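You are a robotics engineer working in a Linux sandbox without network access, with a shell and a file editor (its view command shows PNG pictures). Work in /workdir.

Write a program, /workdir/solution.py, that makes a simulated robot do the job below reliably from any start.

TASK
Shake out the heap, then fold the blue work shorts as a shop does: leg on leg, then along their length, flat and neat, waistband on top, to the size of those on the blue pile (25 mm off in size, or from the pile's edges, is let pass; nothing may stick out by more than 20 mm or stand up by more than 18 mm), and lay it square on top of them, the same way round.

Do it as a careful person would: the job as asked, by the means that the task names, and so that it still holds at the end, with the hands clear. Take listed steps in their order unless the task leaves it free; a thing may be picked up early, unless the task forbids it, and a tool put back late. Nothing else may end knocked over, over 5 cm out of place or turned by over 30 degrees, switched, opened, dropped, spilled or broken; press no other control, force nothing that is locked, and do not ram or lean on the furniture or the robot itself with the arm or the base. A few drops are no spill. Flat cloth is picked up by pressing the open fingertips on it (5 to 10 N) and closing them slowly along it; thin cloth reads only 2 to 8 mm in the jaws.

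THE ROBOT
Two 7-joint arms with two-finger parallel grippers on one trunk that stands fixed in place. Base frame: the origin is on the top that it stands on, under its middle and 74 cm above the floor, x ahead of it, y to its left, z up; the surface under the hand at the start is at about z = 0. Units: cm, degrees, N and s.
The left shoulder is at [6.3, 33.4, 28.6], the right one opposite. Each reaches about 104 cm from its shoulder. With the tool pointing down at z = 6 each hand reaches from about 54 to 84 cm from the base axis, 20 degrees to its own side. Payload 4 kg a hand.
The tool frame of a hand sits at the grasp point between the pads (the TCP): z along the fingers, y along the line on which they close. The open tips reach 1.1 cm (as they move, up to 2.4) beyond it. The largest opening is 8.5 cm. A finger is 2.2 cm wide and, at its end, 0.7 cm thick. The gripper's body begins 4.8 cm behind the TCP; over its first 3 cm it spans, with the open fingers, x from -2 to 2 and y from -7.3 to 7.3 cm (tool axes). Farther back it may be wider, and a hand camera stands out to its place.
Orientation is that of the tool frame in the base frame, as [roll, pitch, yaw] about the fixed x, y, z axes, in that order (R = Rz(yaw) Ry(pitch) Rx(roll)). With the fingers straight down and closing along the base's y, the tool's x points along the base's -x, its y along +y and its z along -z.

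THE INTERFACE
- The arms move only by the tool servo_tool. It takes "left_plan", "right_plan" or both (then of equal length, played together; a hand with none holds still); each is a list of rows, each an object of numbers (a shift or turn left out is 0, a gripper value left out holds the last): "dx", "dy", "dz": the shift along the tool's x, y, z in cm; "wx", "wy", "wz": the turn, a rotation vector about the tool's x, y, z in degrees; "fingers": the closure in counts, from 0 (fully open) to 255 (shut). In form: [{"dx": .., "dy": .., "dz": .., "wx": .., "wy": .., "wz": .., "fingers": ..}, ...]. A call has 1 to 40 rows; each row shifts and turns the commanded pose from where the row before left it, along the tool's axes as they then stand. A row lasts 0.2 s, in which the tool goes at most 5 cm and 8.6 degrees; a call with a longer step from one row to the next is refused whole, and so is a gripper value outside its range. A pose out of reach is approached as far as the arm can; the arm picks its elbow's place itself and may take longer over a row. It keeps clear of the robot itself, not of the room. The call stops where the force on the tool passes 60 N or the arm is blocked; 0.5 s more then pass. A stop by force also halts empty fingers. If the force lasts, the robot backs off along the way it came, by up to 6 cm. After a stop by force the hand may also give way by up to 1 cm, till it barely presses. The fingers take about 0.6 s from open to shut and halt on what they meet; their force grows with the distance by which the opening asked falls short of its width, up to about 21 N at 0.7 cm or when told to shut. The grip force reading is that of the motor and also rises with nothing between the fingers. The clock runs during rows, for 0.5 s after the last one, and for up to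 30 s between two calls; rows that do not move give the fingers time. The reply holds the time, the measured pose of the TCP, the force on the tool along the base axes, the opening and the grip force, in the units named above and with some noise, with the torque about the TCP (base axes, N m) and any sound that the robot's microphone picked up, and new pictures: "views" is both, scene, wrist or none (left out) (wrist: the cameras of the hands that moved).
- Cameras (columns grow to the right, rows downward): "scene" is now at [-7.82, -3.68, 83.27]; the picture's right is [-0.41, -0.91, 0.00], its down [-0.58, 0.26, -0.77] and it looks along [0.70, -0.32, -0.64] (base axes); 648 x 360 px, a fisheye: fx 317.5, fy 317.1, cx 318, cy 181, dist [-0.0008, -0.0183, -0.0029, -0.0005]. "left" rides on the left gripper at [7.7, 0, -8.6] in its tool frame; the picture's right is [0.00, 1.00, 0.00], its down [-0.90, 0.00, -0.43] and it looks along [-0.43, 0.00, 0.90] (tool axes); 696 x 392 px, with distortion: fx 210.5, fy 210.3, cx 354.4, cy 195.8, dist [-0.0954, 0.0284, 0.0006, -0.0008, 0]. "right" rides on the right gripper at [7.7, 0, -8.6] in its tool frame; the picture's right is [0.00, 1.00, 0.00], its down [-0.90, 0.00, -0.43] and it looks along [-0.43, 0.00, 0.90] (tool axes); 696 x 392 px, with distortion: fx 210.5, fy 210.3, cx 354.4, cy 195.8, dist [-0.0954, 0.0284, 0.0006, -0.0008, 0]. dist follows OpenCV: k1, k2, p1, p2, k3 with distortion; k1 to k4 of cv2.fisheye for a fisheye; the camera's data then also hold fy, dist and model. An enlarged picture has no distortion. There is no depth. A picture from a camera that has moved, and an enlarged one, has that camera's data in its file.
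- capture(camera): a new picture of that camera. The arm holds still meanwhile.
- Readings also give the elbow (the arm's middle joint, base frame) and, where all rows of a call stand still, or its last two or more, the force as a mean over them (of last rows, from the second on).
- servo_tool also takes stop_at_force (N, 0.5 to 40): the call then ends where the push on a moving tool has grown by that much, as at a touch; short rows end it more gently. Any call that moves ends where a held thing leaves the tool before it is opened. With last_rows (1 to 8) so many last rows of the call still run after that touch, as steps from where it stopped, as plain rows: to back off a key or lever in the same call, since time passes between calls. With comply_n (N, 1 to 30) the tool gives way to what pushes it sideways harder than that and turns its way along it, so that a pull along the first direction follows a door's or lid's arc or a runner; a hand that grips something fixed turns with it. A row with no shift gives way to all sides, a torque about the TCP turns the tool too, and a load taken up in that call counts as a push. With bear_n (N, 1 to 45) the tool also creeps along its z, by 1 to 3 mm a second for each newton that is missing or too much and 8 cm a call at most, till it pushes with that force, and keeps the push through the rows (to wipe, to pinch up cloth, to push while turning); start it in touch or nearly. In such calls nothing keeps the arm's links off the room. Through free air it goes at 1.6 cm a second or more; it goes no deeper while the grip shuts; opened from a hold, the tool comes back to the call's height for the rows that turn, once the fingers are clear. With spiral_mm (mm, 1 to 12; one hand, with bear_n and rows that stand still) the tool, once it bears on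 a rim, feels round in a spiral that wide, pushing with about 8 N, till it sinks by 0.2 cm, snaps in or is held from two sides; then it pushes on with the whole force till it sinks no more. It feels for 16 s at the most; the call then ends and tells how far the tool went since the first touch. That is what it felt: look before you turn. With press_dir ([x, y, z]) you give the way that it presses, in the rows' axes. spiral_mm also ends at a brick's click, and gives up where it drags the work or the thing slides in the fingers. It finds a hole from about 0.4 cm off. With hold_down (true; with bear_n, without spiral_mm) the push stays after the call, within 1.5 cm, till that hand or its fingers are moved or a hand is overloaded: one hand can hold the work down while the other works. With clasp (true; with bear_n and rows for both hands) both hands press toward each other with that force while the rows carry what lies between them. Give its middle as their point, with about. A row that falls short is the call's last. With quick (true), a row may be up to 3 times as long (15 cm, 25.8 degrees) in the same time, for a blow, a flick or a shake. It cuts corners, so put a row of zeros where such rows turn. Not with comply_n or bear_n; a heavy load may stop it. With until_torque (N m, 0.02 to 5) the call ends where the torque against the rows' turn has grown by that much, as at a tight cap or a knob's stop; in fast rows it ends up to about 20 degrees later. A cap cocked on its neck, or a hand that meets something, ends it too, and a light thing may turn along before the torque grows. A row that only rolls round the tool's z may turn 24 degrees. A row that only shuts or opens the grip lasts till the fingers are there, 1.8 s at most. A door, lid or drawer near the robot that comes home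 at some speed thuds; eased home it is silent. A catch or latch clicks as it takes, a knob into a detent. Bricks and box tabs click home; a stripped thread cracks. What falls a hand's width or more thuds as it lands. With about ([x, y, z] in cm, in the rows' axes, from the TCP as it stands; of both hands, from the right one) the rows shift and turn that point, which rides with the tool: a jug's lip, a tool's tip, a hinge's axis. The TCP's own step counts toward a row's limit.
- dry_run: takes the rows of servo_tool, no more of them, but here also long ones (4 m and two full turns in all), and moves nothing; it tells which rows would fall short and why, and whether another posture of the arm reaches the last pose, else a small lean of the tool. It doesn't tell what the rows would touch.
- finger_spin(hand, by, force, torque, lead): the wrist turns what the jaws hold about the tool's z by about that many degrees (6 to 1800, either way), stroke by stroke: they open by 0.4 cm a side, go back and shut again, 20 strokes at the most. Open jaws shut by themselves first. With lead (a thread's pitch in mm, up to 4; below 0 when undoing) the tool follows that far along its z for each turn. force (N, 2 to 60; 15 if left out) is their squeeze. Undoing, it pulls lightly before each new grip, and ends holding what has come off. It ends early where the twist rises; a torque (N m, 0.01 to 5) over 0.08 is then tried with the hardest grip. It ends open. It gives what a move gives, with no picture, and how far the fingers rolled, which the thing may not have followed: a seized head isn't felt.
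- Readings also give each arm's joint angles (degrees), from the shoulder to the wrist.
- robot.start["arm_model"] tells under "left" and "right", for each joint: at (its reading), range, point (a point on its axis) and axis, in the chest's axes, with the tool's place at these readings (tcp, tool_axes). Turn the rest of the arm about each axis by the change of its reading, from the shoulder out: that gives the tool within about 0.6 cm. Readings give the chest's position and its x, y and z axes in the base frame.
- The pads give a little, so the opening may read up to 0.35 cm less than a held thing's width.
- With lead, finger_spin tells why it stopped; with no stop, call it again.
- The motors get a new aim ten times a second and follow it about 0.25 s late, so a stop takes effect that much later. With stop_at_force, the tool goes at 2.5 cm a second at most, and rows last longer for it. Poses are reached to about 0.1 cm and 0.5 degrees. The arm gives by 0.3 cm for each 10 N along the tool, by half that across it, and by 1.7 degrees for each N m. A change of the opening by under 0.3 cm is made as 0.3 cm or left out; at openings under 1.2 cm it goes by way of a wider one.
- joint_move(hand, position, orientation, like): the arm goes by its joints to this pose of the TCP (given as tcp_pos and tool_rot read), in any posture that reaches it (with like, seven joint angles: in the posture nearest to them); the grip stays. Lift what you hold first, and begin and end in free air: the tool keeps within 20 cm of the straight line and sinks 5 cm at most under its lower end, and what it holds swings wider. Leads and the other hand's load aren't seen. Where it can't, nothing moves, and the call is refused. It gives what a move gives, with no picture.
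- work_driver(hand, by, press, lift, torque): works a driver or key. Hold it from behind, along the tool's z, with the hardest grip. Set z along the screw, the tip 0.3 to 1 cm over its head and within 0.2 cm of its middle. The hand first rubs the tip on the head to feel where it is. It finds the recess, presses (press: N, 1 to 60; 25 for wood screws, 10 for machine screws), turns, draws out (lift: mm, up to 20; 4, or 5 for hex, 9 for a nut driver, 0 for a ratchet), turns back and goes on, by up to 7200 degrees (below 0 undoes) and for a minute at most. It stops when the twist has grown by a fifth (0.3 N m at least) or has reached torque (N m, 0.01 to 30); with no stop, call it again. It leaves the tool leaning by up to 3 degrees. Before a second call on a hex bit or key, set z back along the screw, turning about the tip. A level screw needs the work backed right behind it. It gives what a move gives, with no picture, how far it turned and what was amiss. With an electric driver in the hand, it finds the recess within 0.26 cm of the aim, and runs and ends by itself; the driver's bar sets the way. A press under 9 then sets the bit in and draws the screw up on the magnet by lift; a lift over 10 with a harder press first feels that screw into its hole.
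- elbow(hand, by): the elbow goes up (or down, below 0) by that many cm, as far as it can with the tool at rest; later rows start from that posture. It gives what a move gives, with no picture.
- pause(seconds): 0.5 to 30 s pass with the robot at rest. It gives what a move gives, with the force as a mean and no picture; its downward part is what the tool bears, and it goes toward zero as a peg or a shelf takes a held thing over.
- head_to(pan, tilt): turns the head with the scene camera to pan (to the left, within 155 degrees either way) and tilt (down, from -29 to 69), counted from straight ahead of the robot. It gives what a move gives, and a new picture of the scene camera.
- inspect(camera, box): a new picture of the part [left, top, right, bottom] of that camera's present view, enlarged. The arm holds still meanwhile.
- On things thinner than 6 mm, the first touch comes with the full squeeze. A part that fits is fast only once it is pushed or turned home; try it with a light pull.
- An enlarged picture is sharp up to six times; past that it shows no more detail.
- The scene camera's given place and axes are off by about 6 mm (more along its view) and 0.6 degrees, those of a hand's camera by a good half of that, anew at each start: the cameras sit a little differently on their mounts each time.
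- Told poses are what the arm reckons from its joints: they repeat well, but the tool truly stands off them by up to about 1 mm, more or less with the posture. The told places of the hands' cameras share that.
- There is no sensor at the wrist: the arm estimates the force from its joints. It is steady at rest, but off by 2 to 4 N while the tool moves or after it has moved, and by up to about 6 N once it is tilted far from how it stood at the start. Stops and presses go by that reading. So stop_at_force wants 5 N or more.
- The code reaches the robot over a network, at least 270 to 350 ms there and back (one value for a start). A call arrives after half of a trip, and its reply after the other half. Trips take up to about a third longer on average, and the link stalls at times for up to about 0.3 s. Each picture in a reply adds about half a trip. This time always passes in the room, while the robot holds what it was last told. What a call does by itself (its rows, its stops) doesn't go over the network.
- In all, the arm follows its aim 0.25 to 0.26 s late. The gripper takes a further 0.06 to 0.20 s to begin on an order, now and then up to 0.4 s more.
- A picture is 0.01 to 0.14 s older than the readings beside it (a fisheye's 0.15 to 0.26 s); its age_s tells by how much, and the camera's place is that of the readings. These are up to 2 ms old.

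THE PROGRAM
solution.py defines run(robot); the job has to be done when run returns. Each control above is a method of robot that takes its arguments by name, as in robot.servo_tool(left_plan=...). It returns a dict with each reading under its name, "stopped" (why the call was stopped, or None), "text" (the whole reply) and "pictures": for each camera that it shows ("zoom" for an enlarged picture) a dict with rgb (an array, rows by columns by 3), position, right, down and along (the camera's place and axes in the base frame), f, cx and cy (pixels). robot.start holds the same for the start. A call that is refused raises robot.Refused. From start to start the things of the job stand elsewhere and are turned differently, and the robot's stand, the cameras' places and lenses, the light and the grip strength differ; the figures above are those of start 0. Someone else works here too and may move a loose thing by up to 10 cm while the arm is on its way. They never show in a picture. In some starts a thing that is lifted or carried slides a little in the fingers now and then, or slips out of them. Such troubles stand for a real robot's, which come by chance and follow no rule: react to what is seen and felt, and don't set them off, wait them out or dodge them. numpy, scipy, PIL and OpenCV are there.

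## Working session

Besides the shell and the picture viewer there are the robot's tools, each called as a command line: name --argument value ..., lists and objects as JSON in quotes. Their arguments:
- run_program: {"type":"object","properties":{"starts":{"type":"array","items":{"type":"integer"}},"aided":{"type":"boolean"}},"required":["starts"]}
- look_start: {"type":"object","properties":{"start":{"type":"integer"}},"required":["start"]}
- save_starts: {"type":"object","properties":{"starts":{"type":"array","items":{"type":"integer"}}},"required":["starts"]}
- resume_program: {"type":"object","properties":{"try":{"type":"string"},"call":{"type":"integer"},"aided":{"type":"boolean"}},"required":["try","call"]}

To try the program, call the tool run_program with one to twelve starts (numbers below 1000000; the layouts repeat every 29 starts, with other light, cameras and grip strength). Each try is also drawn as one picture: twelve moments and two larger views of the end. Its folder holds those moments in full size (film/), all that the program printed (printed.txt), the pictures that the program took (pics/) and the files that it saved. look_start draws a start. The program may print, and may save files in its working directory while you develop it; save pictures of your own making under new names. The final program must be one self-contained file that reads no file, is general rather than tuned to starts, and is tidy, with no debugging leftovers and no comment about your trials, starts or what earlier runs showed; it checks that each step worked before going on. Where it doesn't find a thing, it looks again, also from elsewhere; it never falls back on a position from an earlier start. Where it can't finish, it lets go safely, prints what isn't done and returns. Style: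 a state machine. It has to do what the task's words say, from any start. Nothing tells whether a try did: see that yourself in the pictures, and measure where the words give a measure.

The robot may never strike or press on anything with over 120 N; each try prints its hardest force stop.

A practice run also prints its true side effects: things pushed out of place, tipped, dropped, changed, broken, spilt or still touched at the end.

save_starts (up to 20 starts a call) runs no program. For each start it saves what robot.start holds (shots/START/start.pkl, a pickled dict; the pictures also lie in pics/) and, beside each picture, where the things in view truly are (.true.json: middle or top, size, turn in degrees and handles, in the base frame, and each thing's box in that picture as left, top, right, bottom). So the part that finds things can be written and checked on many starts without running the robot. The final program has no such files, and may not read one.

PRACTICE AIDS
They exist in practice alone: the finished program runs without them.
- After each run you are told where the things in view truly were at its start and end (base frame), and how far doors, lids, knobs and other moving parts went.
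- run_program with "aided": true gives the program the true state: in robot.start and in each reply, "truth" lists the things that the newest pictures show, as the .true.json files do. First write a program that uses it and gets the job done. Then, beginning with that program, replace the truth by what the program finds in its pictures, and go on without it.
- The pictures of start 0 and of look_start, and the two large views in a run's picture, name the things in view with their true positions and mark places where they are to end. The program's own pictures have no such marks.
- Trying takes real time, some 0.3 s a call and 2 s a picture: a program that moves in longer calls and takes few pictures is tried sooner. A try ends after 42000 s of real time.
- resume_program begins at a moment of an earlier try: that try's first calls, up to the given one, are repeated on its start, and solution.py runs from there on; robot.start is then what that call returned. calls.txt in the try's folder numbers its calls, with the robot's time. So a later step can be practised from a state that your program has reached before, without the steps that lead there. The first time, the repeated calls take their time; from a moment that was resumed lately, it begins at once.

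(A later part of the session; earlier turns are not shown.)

```bash
cd /workdir && ls && wc -l src/* && cat dev/build.sh && cat src/a_geo.py src/b_arms.py
```

```text
__pycache__
dev
exp
pics
runs
shots
solution.py
src
src_037
src_old
start0
  310 src/a_geo.py
  363 src/b_arms.py
  205 src/c_eye.py
  300 src/d_job.py
  145 src/d_plan.py
    4 src/variants.py
   53 src/z_dev.py
 1380 total
cd /workdir; cat src/a_geo.py src/b_arms.py src/c_eye.py src/d_plan.py src/d_job.py src/z_dev.py src/variants.py > solution.py; python3 -m py_compile solution.py
"""Shake out a pair of shorts, fold them twice and lay them on the pile.

Units are cm and degrees, in the robot's base frame.
"""
import functools
import itertools

import cv2
import numpy as np
from scipy.ndimage import binary_fill_holes, map_coordinates
from scipy.optimize import least_squares
from scipy.spatial.transform import Rotation

HANDS = ("left", "right")
SIDE = {"left": 1, "right": -1}
OTHER = {"left": "right", "right": "left"}

# Outline of a folded pair: first axis from the middle fold to the side seam,
# second axis from the cross fold to the waistband.
FOLDED = np.array([(-15.5, -12.4), (11.2, -12.7), (13.4, 6.5), (5.7, 6.7),
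                   (3.7, 9.7), (3.7, 13.8), (-15.1, 14.0)])
PILE_TOP = 3.2
WAIST, LENGTH = 37.4, 45.7          # of the shorts when they lie open
TIP = 2.4           # the shut fingertips reach this far beyond the tool point


# ---------------------------------------------------------------- geometry

def unit(v):
    v = np.asarray(v, float)
    return v / (np.linalg.norm(v) + 1e-12)


def dist(a, b):
    return np.linalg.norm(np.asarray(a, float) - b, axis=-1)


def heading(angle):
    return np.array([np.cos(np.radians(angle)), np.sin(np.radians(angle))])


def bearing(v):
    return float(np.degrees(np.arctan2(v[1], v[0])))


def wrap(angle, period=360):
    return (angle + period / 2) % period - period / 2


def short_of(value, least):
    return np.maximum(least - value, 0)


def placed(shape, origin, angle):
    """Points of a shape whose first axis is laid along the given angle."""
    shape = np.asarray(shape, float)
    return (np.asarray(origin) + shape[..., :1] * heading(angle)
            + shape[..., 1:] * heading(angle + 90))


def local(points, origin, angle):
    """The inverse of placed()."""
    d = np.asarray(points, float) - origin
    return np.stack([d @ heading(angle), d @ heading(angle + 90)], -1)


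def lifted(points, z):
    points = np.asarray(points, float)
    return np.concatenate([points, np.full(points.shape[:-1] + (1,), float(z))], -1)


def outline(polygon, spacing=0.5):
    """Evenly spaced points round a polygon."""
    ends = zip(polygon, np.roll(polygon, -1, 0))
    return np.vstack([np.linspace(a, b, max(1, int(dist(a, b) / spacing)), endpoint=False)
                      for a, b in ends])


# ---------------------------------------------------------------- plan grid

RES = 0.25
CORNER = np.array([105.0, 95.0])
GRID = np.stack(np.meshgrid(CORNER[0] - RES * np.arange(440),
                            CORNER[1] - RES * np.arange(760), indexing="ij"), -1)


def cell(points):
    """Column and row of points in the plan grid."""
    return ((CORNER - np.asarray(points, float)) / RES)[..., ::-1]


def value_at(field, points):
    c = cell(points).reshape(-1, 2)
    values = map_coordinates(field, [c[:, 1], c[:, 0]], order=1, mode="nearest")
    return values.reshape(np.shape(points)[:-1])


def disc(radius):
    size = 2 * int(round(radius / RES)) + 1
    return cv2.getStructuringElement(cv2.MORPH_ELLIPSE, (size, size))


def depth(mask):
    """Signed distance to a mask's border, positive inside."""
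    inside = cv2.distanceTransform(mask.astype("u1"), cv2.DIST_L2, 5)
    outside = cv2.distanceTransform((~mask).astype("u1"), cv2.DIST_L2, 5)
    return RES * np.clip(np.where(mask, inside - 0.5, 0.5 - outside), -999, 999)


def grown(mask, by):
    return depth(mask) > -by


def opened(mask, radius):
    return cv2.morphologyEx(mask.astype("u1"), cv2.MORPH_OPEN, disc(radius)) > 0


def filled(polygon):
    mask = np.zeros(GRID.shape[:2], "u1")
    cv2.fillPoly(mask, [np.round(cell(polygon) * 8).astype("i4")], 1, shift=3)
    return mask > 0


def area(mask):
    return mask.sum() * RES ** 2


def blobs(mask, least):
    """The connected parts of a mask with at least that area, largest first."""
    _, labels, stats, _ = cv2.connectedComponentsWithStats(mask.astype("u1"))
    order = 1 + np.argsort(-stats[1:, 4])
    return [labels == i for i in order if stats[i, 4] * RES ** 2 >= least]


# ---------------------------------------------------------------- pictures

def project(picture, points):
    """Pixels of points in a picture, and which of them lie inside it."""
    d = np.asarray(points, float) - picture["position"]
    x, y, z = (d @ np.asarray(picture[axis]) for axis in ("right", "down", "along"))
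    k = picture.get("dist")
    if k is not None and picture.get("model") == "fisheye":
        r = np.hypot(x, y) + 1e-9
        t = np.arctan2(r, z)
        gain = t * np.polyval([k[3], k[2], k[1], k[0], 1], t * t) / r
        u, v, seen = x * gain, y * gain, t < 1.1
    else:
        seen = z > 0.5
        u, v = x / np.maximum(z, 0.5), y / np.maximum(z, 0.5)
        if k is not None:
            r2 = u * u + v * v
            seen = seen & (r2 < 5)
            gain = np.polyval([k[4], k[1], k[0], 1], r2)
            u, v = (u * gain + 2 * k[2] * u * v + k[3] * (r2 + 2 * u * u),
                    v * gain + 2 * k[3] * u * v + k[2] * (r2 + 2 * v * v))
    u = u * picture["f"] + picture["cx"]
    v = v * picture.get("fy", picture["f"]) + picture["cy"]
    rows, columns = picture["rgb"].shape[:2]
    seen = seen & (u >= 0) & (u <= columns - 1) & (v >= 0) & (v <= rows - 1)
    return np.stack([u, v], -1), seen


def sample(picture, image, points):
    """An image's values where its picture shows a 2-d array of points."""
    pixels, seen = project(picture, points)
    pixels = np.where(seen[..., None], pixels, -9).astype("f4")
    return cv2.remap(image, pixels[..., 0], pixels[..., 1], cv2.INTER_LINEAR), seen


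def blueness(picture, blur=1.0):
    rgb = cv2.GaussianBlur(picture["rgb"].astype("f4"), (0, 0), blur)
    return (rgb[..., 2] - rgb[..., 0]) / (rgb.sum(-1) + 15)


def plan_blueness(picture, z):
    return sample(picture, blueness(picture), lifted(GRID, z))


def cast(picture, points, z):
    """Where the camera's rays through points meet the level z."""
    eye = np.asarray(picture["position"], float)
    d = np.asarray(points, float) - eye
    return eye[:2] + d[..., :2] * ((z - eye[2]) / np.minimum(d[..., 2:], -1.0))


def corrected(picture, error):
    """A picture with its camera moved by a shift and a turn in its own axes."""
    axes = np.array([picture[axis] for axis in ("right", "down", "along")], float).T
    right, down, along = (axes @ Rotation.from_rotvec(error[3:], degrees=True).as_matrix()).T
    return dict(picture, position=picture["position"] + axes @ error[:3],
                right=right, down=down, along=along)


def find_pads(picture, tcp, axes):
    """A point on the shut jaws and the point where the picture seems to show it.

    The mark is the pair of light pads between the dark fingers.
    """
    step = 0.05
    face = np.sign(axes[:, 0] @ (picture["position"] - tcp))
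    origin = tcp + TIP * axes[:, 2] + 1.1 * face * axes[:, 0]
    z, y = np.meshgrid(np.arange(-4.2, -0.9, step), np.arange(-1.15, 1.16, step), indexing="ij")
    mark = ((z > -3.6) & (abs(y) > 0.07) & (abs(y) < 0.58)).astype("f4")
    z, y = np.meshgrid(np.arange(-7.2, 2.1, step), np.arange(-4.15, 4.16, step), indexing="ij")
    points = origin + z[..., None] * axes[:, 2] + y[..., None] * axes[:, 1]
    grey, _ = sample(picture, picture["rgb"].astype("f4").mean(-1), points)
    match = cv2.matchTemplate(grey, cv2.GaussianBlur(mark, (0, 0), 1.2), cv2.TM_CCOEFF_NORMED)
    _, best, _, (column, row) = cv2.minMaxLoc(match)
    if best < 0.8:
        return None
    return origin, origin + (row * step - 3) * axes[:, 2] + (column * step - 3) * axes[:, 1]


def camera_error(view, sightings):
    """The mounting error that explains where the pads were seen."""
    def misfit(error):
        moved = corrected(view, error)
        off = [project(moved, true)[0] - project(view, seen)[0] for true, seen in sightings]
        return np.r_[np.ravel(off) / 0.3, error / [0.6, 0.6, 1.2, 0.6, 0.6, 0.6]]
    return least_squares(misfit, np.zeros(6), loss="soft_l1", f_scale=3, diff_step=None).x


def tones(picture):
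    """The blueness of the table's wood and of the cloth."""
    blue, seen = plan_blueness(picture, 0)
    wood = float(np.percentile(blue[seen & (dist(GRID, (26, 0)) < 12)], 40))
    near = seen & (GRID[..., 0] > 18) & (dist(GRID, (0, 0)) < 90)
    cloth = opened(near & (blue > wood + 0.17) & (blue < wood + 0.33), 5)
    return wood, float(np.percentile(blue[cloth], 60)) if cloth.any() else wood + 0.23


def find_table(picture, wood, hidden):
    """The corners of the table top: the rectangle best lined by steps from wood to dark."""
    blue, seen = plan_blueness(picture, 0)
    red = cv2.GaussianBlur(picture["rgb"][..., 0].astype("f4"), (0, 0), 0.7)
    light = sample(picture, np.log(red + 10), lifted(GRID, 0))[0]
    layers = np.dstack([light, blue, seen & ~hidden]).astype("f4")
    along, across = np.arange(-20, 115.0), np.arange(-95, 96.0)
    lattice = np.stack(np.meshgrid(along, across, indexing="ij"), -1)
    fits = []
    for angle in np.arange(-70, 70.1, 1):
        where = cell(placed(lattice, (0, 0), angle)).astype("f4")
        turned = cv2.remap(layers, where, None, cv2.INTER_LINEAR)

        def edge(way, axis):
            inner, outer = np.roll(turned, way, axis), np.roll(turned, -way, axis)
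            step = np.clip((inner[..., 0] - outer[..., 0]) / 0.25, 0, 1)
            counts = (inner[..., 1] < wood + 0.06) & (np.roll(outer, -way, axis)[..., 1] < wood + 0.17)
            return (step * counts - 0.2) * inner[..., 2] * outer[..., 2]

        lefts = np.where(across > 10, edge(1, 1).cumsum(0), -99)
        rights = np.where(across < -10, edge(-1, 1).cumsum(0), -99)
        fronts = edge(1, 0).cumsum(1)
        rows, left, right = np.arange(len(along)), lefts.argmax(1), rights.argmax(1)
        score = lefts[rows, left] + rights[rows, right] + fronts[rows, left] - fronts[rows, right]
        far = np.where(along > 45, score, -99).argmax()
        fits.append((score[far], angle, along[far], across[left[far]], across[right[far]]))
    _, angle, far, left, right = max(fits)
    return placed([(-20, right), (far, right), (far, left), (-20, left)], (0, 0), angle)


def fit_outline(shape, mask, hidden, guesses, foot=None):
    """The (misfit, origin, angle) of a shape whose border best follows a mask's.

    The misfit is the share of the area in which the two differ. For a thick
    thing, foot tells where the picture shows the lower end of its sides.
    """
    field, blind = depth(mask), depth(hidden)
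    rim = outline(shape)

    def offsets(x):
        points = placed(rim, x[:2], x[2])
        off = value_at(field, points)
        if foot is not None:
            off = np.minimum(off, value_at(field, foot(points)))
        return np.where(value_at(blind, points) > -1, 0.3, off)

    def misfit(x):
        return area((filled(placed(shape, x[:2], x[2])) ^ mask) & ~hidden) / max(area(mask), 1)

    fits = [least_squares(offsets, guess, loss="cauchy", f_scale=0.5, max_nfev=25).x
            for guess in sorted(guesses, key=misfit)[:5]]
    best = min(fits, key=misfit)
    return misfit(best), best[:2], wrap(best[2])


def find_pile(picture, parts, hidden):
    """The (misfit, centre, angle) of the pile, from the pieces of cloth seen at its top's level."""
    def foot(points):
        return cast(picture, lifted(points, PILE_TOP / 2), PILE_TOP)

    fits = [(1.0, np.zeros(2), 0.0)]
    for part in parts:
        part = binary_fill_holes(part)
        middle = GRID[part].mean(0)
        guesses = [np.r_[middle - placed((-2.5, -1), (0, 0), a), a] for a in range(0, 360, 10)]
        fits.append(fit_outline(FOLDED, part, hidden, guesses, foot))
    return min(fits, key=lambda fit: fit[0])


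def shadow(picture, limbs, z):
    """What limbs (end, end, radius) hide of the level z in a picture."""
    eye = np.asarray(picture["position"], float)
    rays = lifted(GRID[::2, ::2], z) - eye
    rays /= np.linalg.norm(rays, axis=-1, keepdims=True)
    hidden = np.zeros(rays.shape[:2], bool)
    for a, b, radius in limbs:
        for point in np.linspace(a, b, 2 + int(dist(a, b) / 4)) - eye:
            hidden |= rays @ point > np.sqrt(max(point @ point - radius ** 2, 0))
    return hidden.repeat(2, 0).repeat(2, 1)


# ---------------------------------------------------------------- arms
#
# A pose is [x, y, z, yaw, lean_x, lean_y]: the place of the shut fingertips, the
# side on which the hand's camera stands, and where the fingers point off the plumb.

UPPER_ARM, FOREARM, HAND = 42.1, 31.4, 33.4
DOWN = np.diag([1.0, -1.0, -1.0])


def shoulder(hand):
    return np.array([6.0, 33.0 * SIDE[hand], 28.6])


def tool_axes(pose):
    lean = Rotation.from_rotvec([pose[5], -pose[4], 0], degrees=True)
    return (lean * Rotation.from_euler("z", pose[3], degrees=True)).as_matrix() @ DOWN


def strain(hand, tip, leans):
    """How far the arm is from being at ease with its tips there, for each lean."""
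    size = np.linalg.norm(leans, axis=-1, keepdims=True) + 1e-9
    axis = np.concatenate([np.sin(np.radians(size)) * leans / size, -np.cos(np.radians(size))], -1)
    wrist = tip - HAND * axis - shoulder(hand)
    span, out = np.linalg.norm(wrist, axis=-1), np.linalg.norm(wrist[..., :2], axis=-1)
    cosine = (FOREARM ** 2 + span ** 2 - UPPER_ARM ** 2) / (2 * FOREARM * span)
    slope = np.arctan2(wrist[..., 2], out) - np.arccos(np.clip(cosine, -1, 1))
    along = (np.cos(slope) * (wrist[..., :2] * axis[..., :2]).sum(-1) / out
             + np.sin(slope) * axis[..., 2])
    bend = np.degrees(np.arccos(np.clip(along, -1, 1)))
    return np.maximum.reduce([0 * span, span - 70.5, 32 - span, 15 - out, (bend - 106) / 2])


def eased(hand, pose, way=None):
    """The pose with the least added lean, along a given way or else the arm's, that is at ease."""
    pose = np.array(pose, float)
    if way is None:
        way = unit(pose[:2] - shoulder(hand)[:2])
    amounts = np.arange(-60, 101.0)
    leans = pose[4:] + amounts[:, None] * way
    pose[4:] = leans[np.argmin(100 * strain(hand, pose[:3], leans) + abs(amounts))]
    return pose


def aloft(hand, xy, z, yaw):
    return eased(hand, np.r_[xy, z, yaw, 0, 0])


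def level(hand, xy, z, yaw):
    """A pose with both fingertips at the height z, leaning no more than the reach needs."""
    pose = eased(hand, np.r_[xy, z, yaw, 0, 0], heading(yaw))
    if np.hypot(*pose[4:]) > 50 or strain(hand, pose[:3], pose[4:]) > 0.5:
        pose = aloft(hand, xy, z, yaw)
    pose[2] += 1.1 * np.sin(np.radians(np.hypot(*pose[4:])))
    return pose


def raised(pose, by):
    return pose + [0, 0, by, 0, 0, 0]


def shifted(pose, by):
    return pose + np.r_[by, 0, 0, 0, 0]


def closure(opening):
    return int(round(255 * (1 - opening / 8.5)))


class Setback(Exception):
    """A step didn't work; the cloth has to be taken up afresh."""


class Arms:
    """The two arms, moved along poses."""

    def __init__(self, robot):
        self.robot = robot
        self.poses = {}
        self.read(robot.start)

    def read(self, reply):
        self.reply = reply
        for hand in HANDS:
            axes = self.axes(hand)
            tip = self.tcp(hand) + TIP * axes[:, 2]
            lean = np.degrees(np.arccos(np.clip(-axes[2, 2], -1, 1))) * unit(axes[:2, 2])
            yaw = bearing((tool_axes([0, 0, 0, 0, *lean]) @ DOWN).T @ axes[:, 0])
            out = bearing(tip - shoulder(hand))
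            self.poses[hand] = np.r_[tip, out + wrap(yaw - out), lean]
        return reply

    def tcp(self, hand):
        return np.array(self.reply[hand + "_tcp_pos"], float)

    def axes(self, hand):
        return Rotation.from_euler("xyz", self.reply[hand + "_tool_rot"], degrees=True).as_matrix()

    def xy(self, hand):
        return self.poses[hand][:2]

    def yaw(self, hand):
        return self.poses[hand][3]

    def width(self, hand):
        return self.reply[hand + "_width"]

    def holds(self, hand):
        return 0.12 < self.width(hand) < 3.2

    def span(self):
        return float(dist(self.poses["left"][:3], self.poses["right"][:3]))

    def limbs(self, hands=HANDS):
        """The arms as rods (end, end, radius)."""
        rods = []
        for hand in hands:
            top, elbow = shoulder(hand), np.array(self.reply[hand + "_elbow"], float)
            tcp, axes = self.tcp(hand), self.axes(hand)
            wrist, palm = tcp - 31 * axes[:, 2], tcp - 9 * axes[:, 2]
            rods += [(top * [1, 1, 0], top, 6), (top, elbow, 7), (elbow, wrist, 6),
                     (wrist, palm, 5.5), (palm, palm + 7 * axes[:, 0], 4), (palm, tcp, 3)]
        return rods

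    def fingers(self, hand):
        """The open fingers as rods."""
        tcp, (_, across, along) = self.tcp(hand), self.axes(hand).T
        return [(tcp + side * 5 * across + 1.5 * along, tcp + side * 6 * across - 6 * along, 2)
                for side in (1, -1)] + [(tcp - 6 * along - 5 * across, tcp - 6 * along + 5 * across, 2.5)]

    def rows(self, hand, poses, fingers):
        place, axes, rows = self.tcp(hand), self.axes(hand), []
        for i, pose in enumerate(poses):
            to_axes = tool_axes(pose)
            to_place = pose[:3] - TIP * to_axes[:, 2]
            turn = Rotation.from_matrix(axes.T @ to_axes).as_rotvec(degrees=True)
            row = dict(zip(("dx", "dy", "dz", "wx", "wy", "wz"),
                           map(float, np.r_[axes.T @ (to_place - place), turn])))
            if fingers is not None:
                counts = np.atleast_1d(fingers)
                row["fingers"] = int(counts[min(i, len(counts) - 1)])
            rows.append(row)
            place, axes = to_place, to_axes
        return rows

    def play(self, paths, fingers=None, **options):
        """Runs one row for each pose. Fingers: counts for all hands, or by hand."""
        counts = fingers if isinstance(fingers, dict) else dict.fromkeys(paths, fingers)
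        plans = {hand + "_plan": self.rows(hand, poses, counts.get(hand))
                 for hand, poses in paths.items()}
        return self.read(self.robot.servo_tool(**plans, **options))

    def route(self, stations, step):
        """Poses, one for each row, that lead the hands together through the stations."""
        turn = 7.5 if step < 5 else min(2.2 * step, 22)
        here = {hand: self.poses[hand] for station in stations for hand in station}
        paths = {hand: [] for hand in here}
        for station in stations:
            goal = {hand: np.asarray(station.get(hand, here[hand]), float) for hand in here}
            ts = np.linspace(0, 1, 41)
            fine = {hand: np.array([here[hand] + t * (goal[hand] - here[hand]) for t in ts])
                    for hand in here}
            for hand in here:
                fine[hand][1:] = [eased(hand, pose) if pose[2] > 7 else pose for pose in fine[hand][1:]]
                goal[hand] = fine[hand][-1]
            moves = np.array([np.diff(poses, axis=0) for poses in fine.values()])
            turns = np.linalg.norm(moves[..., 3:], axis=-1)
            shifts = np.linalg.norm(moves[..., :3], axis=-1) + TIP * np.radians(turns)
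            clock = np.r_[0, np.cumsum(np.maximum(shifts / step, turns / turn).max(0) + 1e-6)]
            ticks = np.linspace(0, clock[-1], int(np.ceil(clock[-1])) + 1)[1:]
            for hand in here:
                paths[hand] += list(np.stack([np.interp(ticks, clock, c) for c in fine[hand].T], -1))
            here = goal
        return paths

    def move(self, *stations, step=9.0, fingers=None):
        """Moves through stations, each a pose by hand, at step cm a row."""
        paths = self.route(stations, step)
        for _ in range(4):
            for first in range(0, len(next(iter(paths.values()))), 40):
                part = {hand: poses[first:first + 40] for hand, poses in paths.items()}
                reply = self.play(part, fingers, quick=step > 5 or first > 0)
                if reply["stopped"]:
                    raise Setback("a move was stopped: " + str(reply["stopped"]))
                gaps = np.max([dist(np.array(poses)[:, :3], self.poses[hand][:3])
                               for hand, poses in part.items()], axis=0)
                if gaps[-1] > 1.2:
                    break
            else:
                return
            log('SHORT', gaps[-1].round(1), reply['text'].replace('\n', ' | '))  #DEV
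            rest = range(first + min(gaps.argmin() + 1, len(gaps) - 1), len(next(iter(paths.values()))))
            paths = self.route([{hand: poses[i] for hand, poses in paths.items()} for i in rest], step)
        if gaps[-1] > 4:
            raise Setback("an arm can't get where it should")

    def swing(self, start, goal):
        """Stations that lead free hands round their shoulders rather than close past them."""
        stations = [{} for _ in range(4)]
        for hand in goal:
            centre = shoulder(hand)[:2]
            a, b = start[hand][:2] - centre, goal[hand][:2] - centre
            for station, t in zip(stations, (0.25, 0.5, 0.75, 1)):
                pose = (1 - t) * start[hand] + t * goal[hand]
                pose[:2] = centre + (((1 - t) * np.hypot(*a) + t * np.hypot(*b))
                                     * heading((1 - t) * bearing(a) + t * bearing(b)))
                station[hand] = eased(hand, pose) if t < 1 else pose
        return stations

    def rest_pose(self, hand):
        return np.array([40.0, 56.0 * SIDE[hand], 26, 0, 0, 0])

    def home(self, hands=HANDS):
        """The arms to their rest, elbows up and wrists unwound."""
        for hand in hands:
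            pose = self.rest_pose(hand)
            axes, out = tool_axes(pose), bearing(pose[:3] - shoulder(hand))
            self.read(self.robot.joint_move(
                hand=hand, position=(pose[:3] - TIP * axes[:, 2]).tolist(),
                orientation=Rotation.from_matrix(axes).as_euler("xyz", degrees=True).tolist(),
                like=[-SIDE[hand] * out, 18, 0, 90, 0, 72, SIDE[hand] * out]))

    def twisted(self, hand):
        """Whether the arm has wound itself far from its usual posture."""
        joints = self.reply[hand + "_joint angles"]
        out = bearing(self.poses[hand][:3] - shoulder(hand))
        return abs(joints[0] + SIDE[hand] * out) > 70 or abs(joints[4]) > 80

    def lift(self, z, hands=HANDS):
        """A station straight above the hands, at z or higher."""
        return {hand: raised(self.poses[hand], max(0, z - self.poses[hand][2])) for hand in hands}

    def withdraw(self, hands=HANDS, fingers=None):
        """Straight up from the cloth, and out of the head camera's way."""
        up = self.lift(14, hands)
        self.move({hand: raised(self.poses[hand], 2) for hand in hands}, up,
                  *self.swing(up, {hand: self.rest_pose(hand) for hand in hands}), step=12, fingers=fingers)
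        self.home([hand for hand in hands if self.twisted(hand)])

    def let_go(self, hands=HANDS, opening=5.0):
        self.play({hand: [self.poses[hand]] * 2 for hand in hands}, closure(opening))

    def reach(self, low, openings):
        """Brings free hands down on poses by hand, from above."""
        start = self.lift(12, low)
        self.move(start, *self.swing(start, {hand: raised(pose, 11) for hand, pose in low.items()}),
                  {hand: raised(pose, 2.5) for hand, pose in low.items()}, low, low,
                  fingers={hand: closure(openings[hand]) for hand in low})

    def pinch(self, grips, over=0.0, force=7):
        """Presses the open tips on the cloth and closes them slowly along it."""
        self.reach({hand: level(hand, grip.place, over + 0.5, grip.yaw) for hand, grip in grips.items()},
                   {hand: grip.opening for hand, grip in grips.items()})
        shares = np.r_[0, 0, 0, np.linspace(0, 1, 7)]
        self.play({hand: [shifted(self.poses[hand], share * grip.slide) for share in shares]
                   for hand, grip in grips.items()},
                  {hand: [closure(grip.opening + share * (grip.rest - grip.opening)) for share in shares]
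                   for hand, grip in grips.items()}, bear_n=force)
        note('pinch')  #DEV

    def shake(self, hands=HANDS, stroke=8):
        reply = self.play({hand: [raised(self.poses[hand], -stroke), self.poses[hand]] * 2
                           + [self.poses[hand]] * 2 for hand in hands}, quick=True)
        if reply["stopped"]:
            raise Setback("the shaking was stopped: " + str(reply["stopped"]))

    def check_hold(self, hands=HANDS):
        for hand in hands:
            if not self.holds(hand):
                raise Setback("the %s hand doesn't hold the cloth" % hand)


class Grip:
    """A pinch: its place and yaw, the openings before and after, and how the hand slides meanwhile."""

    def __init__(self, place, yaw, opening, slide=(0, 0), rest=0.0):
        self.place, self.yaw, self.opening = np.asarray(place, float), yaw, opening
        self.slide, self.rest = np.asarray(slide, float), rest


def roll(hand, place, yaw):
    """How far a wrist is rolled from its middle."""
    return abs(yaw - bearing(place - shoulder(hand)[:2]))


def choose_yaws(grips, later=None):
    """Turns each grip by half a turn or not, to leave the wrists the most room.

    Later holds the places by hand to which the cloth is then carried.
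    """
    hands = list(grips)
    axis = bearing(grips["left"].place - grips["right"].place) if later else 0
    turn = wrap(bearing(later["left"] - later["right"]) - axis) if later else 0

    def cost(yaws):
        rolls = [roll(hand, grips[hand].place, yaw) for hand, yaw in zip(hands, yaws)]
        if later is None:
            return max(rolls)
        rolls += [roll(hand, later[hand], yaw + turn) for hand, yaw in zip(hands, yaws)]
        cameras = [grips[hand].place + 11 * heading(yaw) for hand, yaw in zip(hands, yaws)]
        return max(rolls) + 0.1 * sum(rolls) + 30 * max(0, 6 - dist(*cameras))

    options = [wrap(grips[hand].yaw, 180) + np.array([-180, 0, 180]) for hand in hands]
    for hand, yaw in zip(hands, min(itertools.product(*options), key=cost)):
        grips[hand].yaw = float(yaw)
    return grips


class Hold:
    """Cloth that hangs between the two hands, which keep their distance and their yaws to it."""

    def __init__(self, arms, span, yaw=None):
        self.arms, self.span = arms, span
        self.middle = (arms.xy("left") + arms.xy("right")) / 2
        self.axis = bearing(arms.xy("left") - arms.xy("right"))
        self.shares = dict.fromkeys(HANDS, 1.0)
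        self.yaws = {hand: arms.yaw(hand) - self.axis if yaw is None else yaw for hand in HANDS}

    def station(self, middle, z, make=aloft):
        heights = {hand: min(z, 5 + share * (z - 5)) for hand, share in self.shares.items()}
        half = np.sqrt(self.span ** 2 - (heights["left"] - heights["right"]) ** 2) / 2
        return {hand: make(hand, middle + SIDE[hand] * half * heading(self.axis), heights[hand],
                           self.axis + self.yaws[hand]) for hand in HANDS}

    def carry(self, places, z):
        """Lifts the cloth, and brings the hands over places by hand."""
        start, axis, goal = self.middle, self.axis, (places["left"] + places["right"]) / 2
        turn = wrap(bearing(places["left"] - places["right"]) - axis)
        stations = [self.arms.lift(6), self.station(start, 0.55 * z)]
        for share in np.linspace(0, 1, 3 + int(abs(turn) / 20))[1:]:
            self.axis = axis + share * turn
            stations.append(self.station(start + share * (goal - start), z * min(1, 0.55 + share)))
        self.middle = goal
        self.arms.move(*stations, step=8)
        self.arms.check_hold()

    def stretch(self, most, slack):
        """Draws the hands apart till the cloth is taut, then gives it some slack."""
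        arms = self.arms
        z = arms.poses["left"][2]
        stations = []
        for self.span in np.arange(self.span + 2, most + 1, 2):
            stations.append(self.station(self.middle, z))
        arms.play({hand: [station[hand] for station in stations] for hand in HANDS}, stop_at_force=6)
        self.span = arms.span() - slack
        log('span', round(arms.span(), 1))  #DEV
        arms.move(self.station(self.middle, z))

    def lay(self, end, way, path, over=0.0, step=7.0):
        """Draws the cloth out along a way, by a path of (distance before the end, height)."""
        self.middle = end
        self.arms.move(*[self.station(end - back * way, over + z, aloft if z > 4 else level)
                         for back, z in path], step=step)
        self.arms.check_hold()

    def release(self, sweep, opening):
        """Opens the hands and sweeps each a little way, so that the pinched pleat falls over."""
        arms, paths = self.arms, {}
        for hand in HANDS:
            pose = raised(arms.poses[hand], 0.4 * opening * abs(arms.axes(hand)[2, 1]))
            paths[hand] = [eased(hand, shifted(pose, share * sweep)) for share in (0, 0.2, 0.6, 1, 1)]
        arms.play(paths, closure(opening), quick=True)
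```

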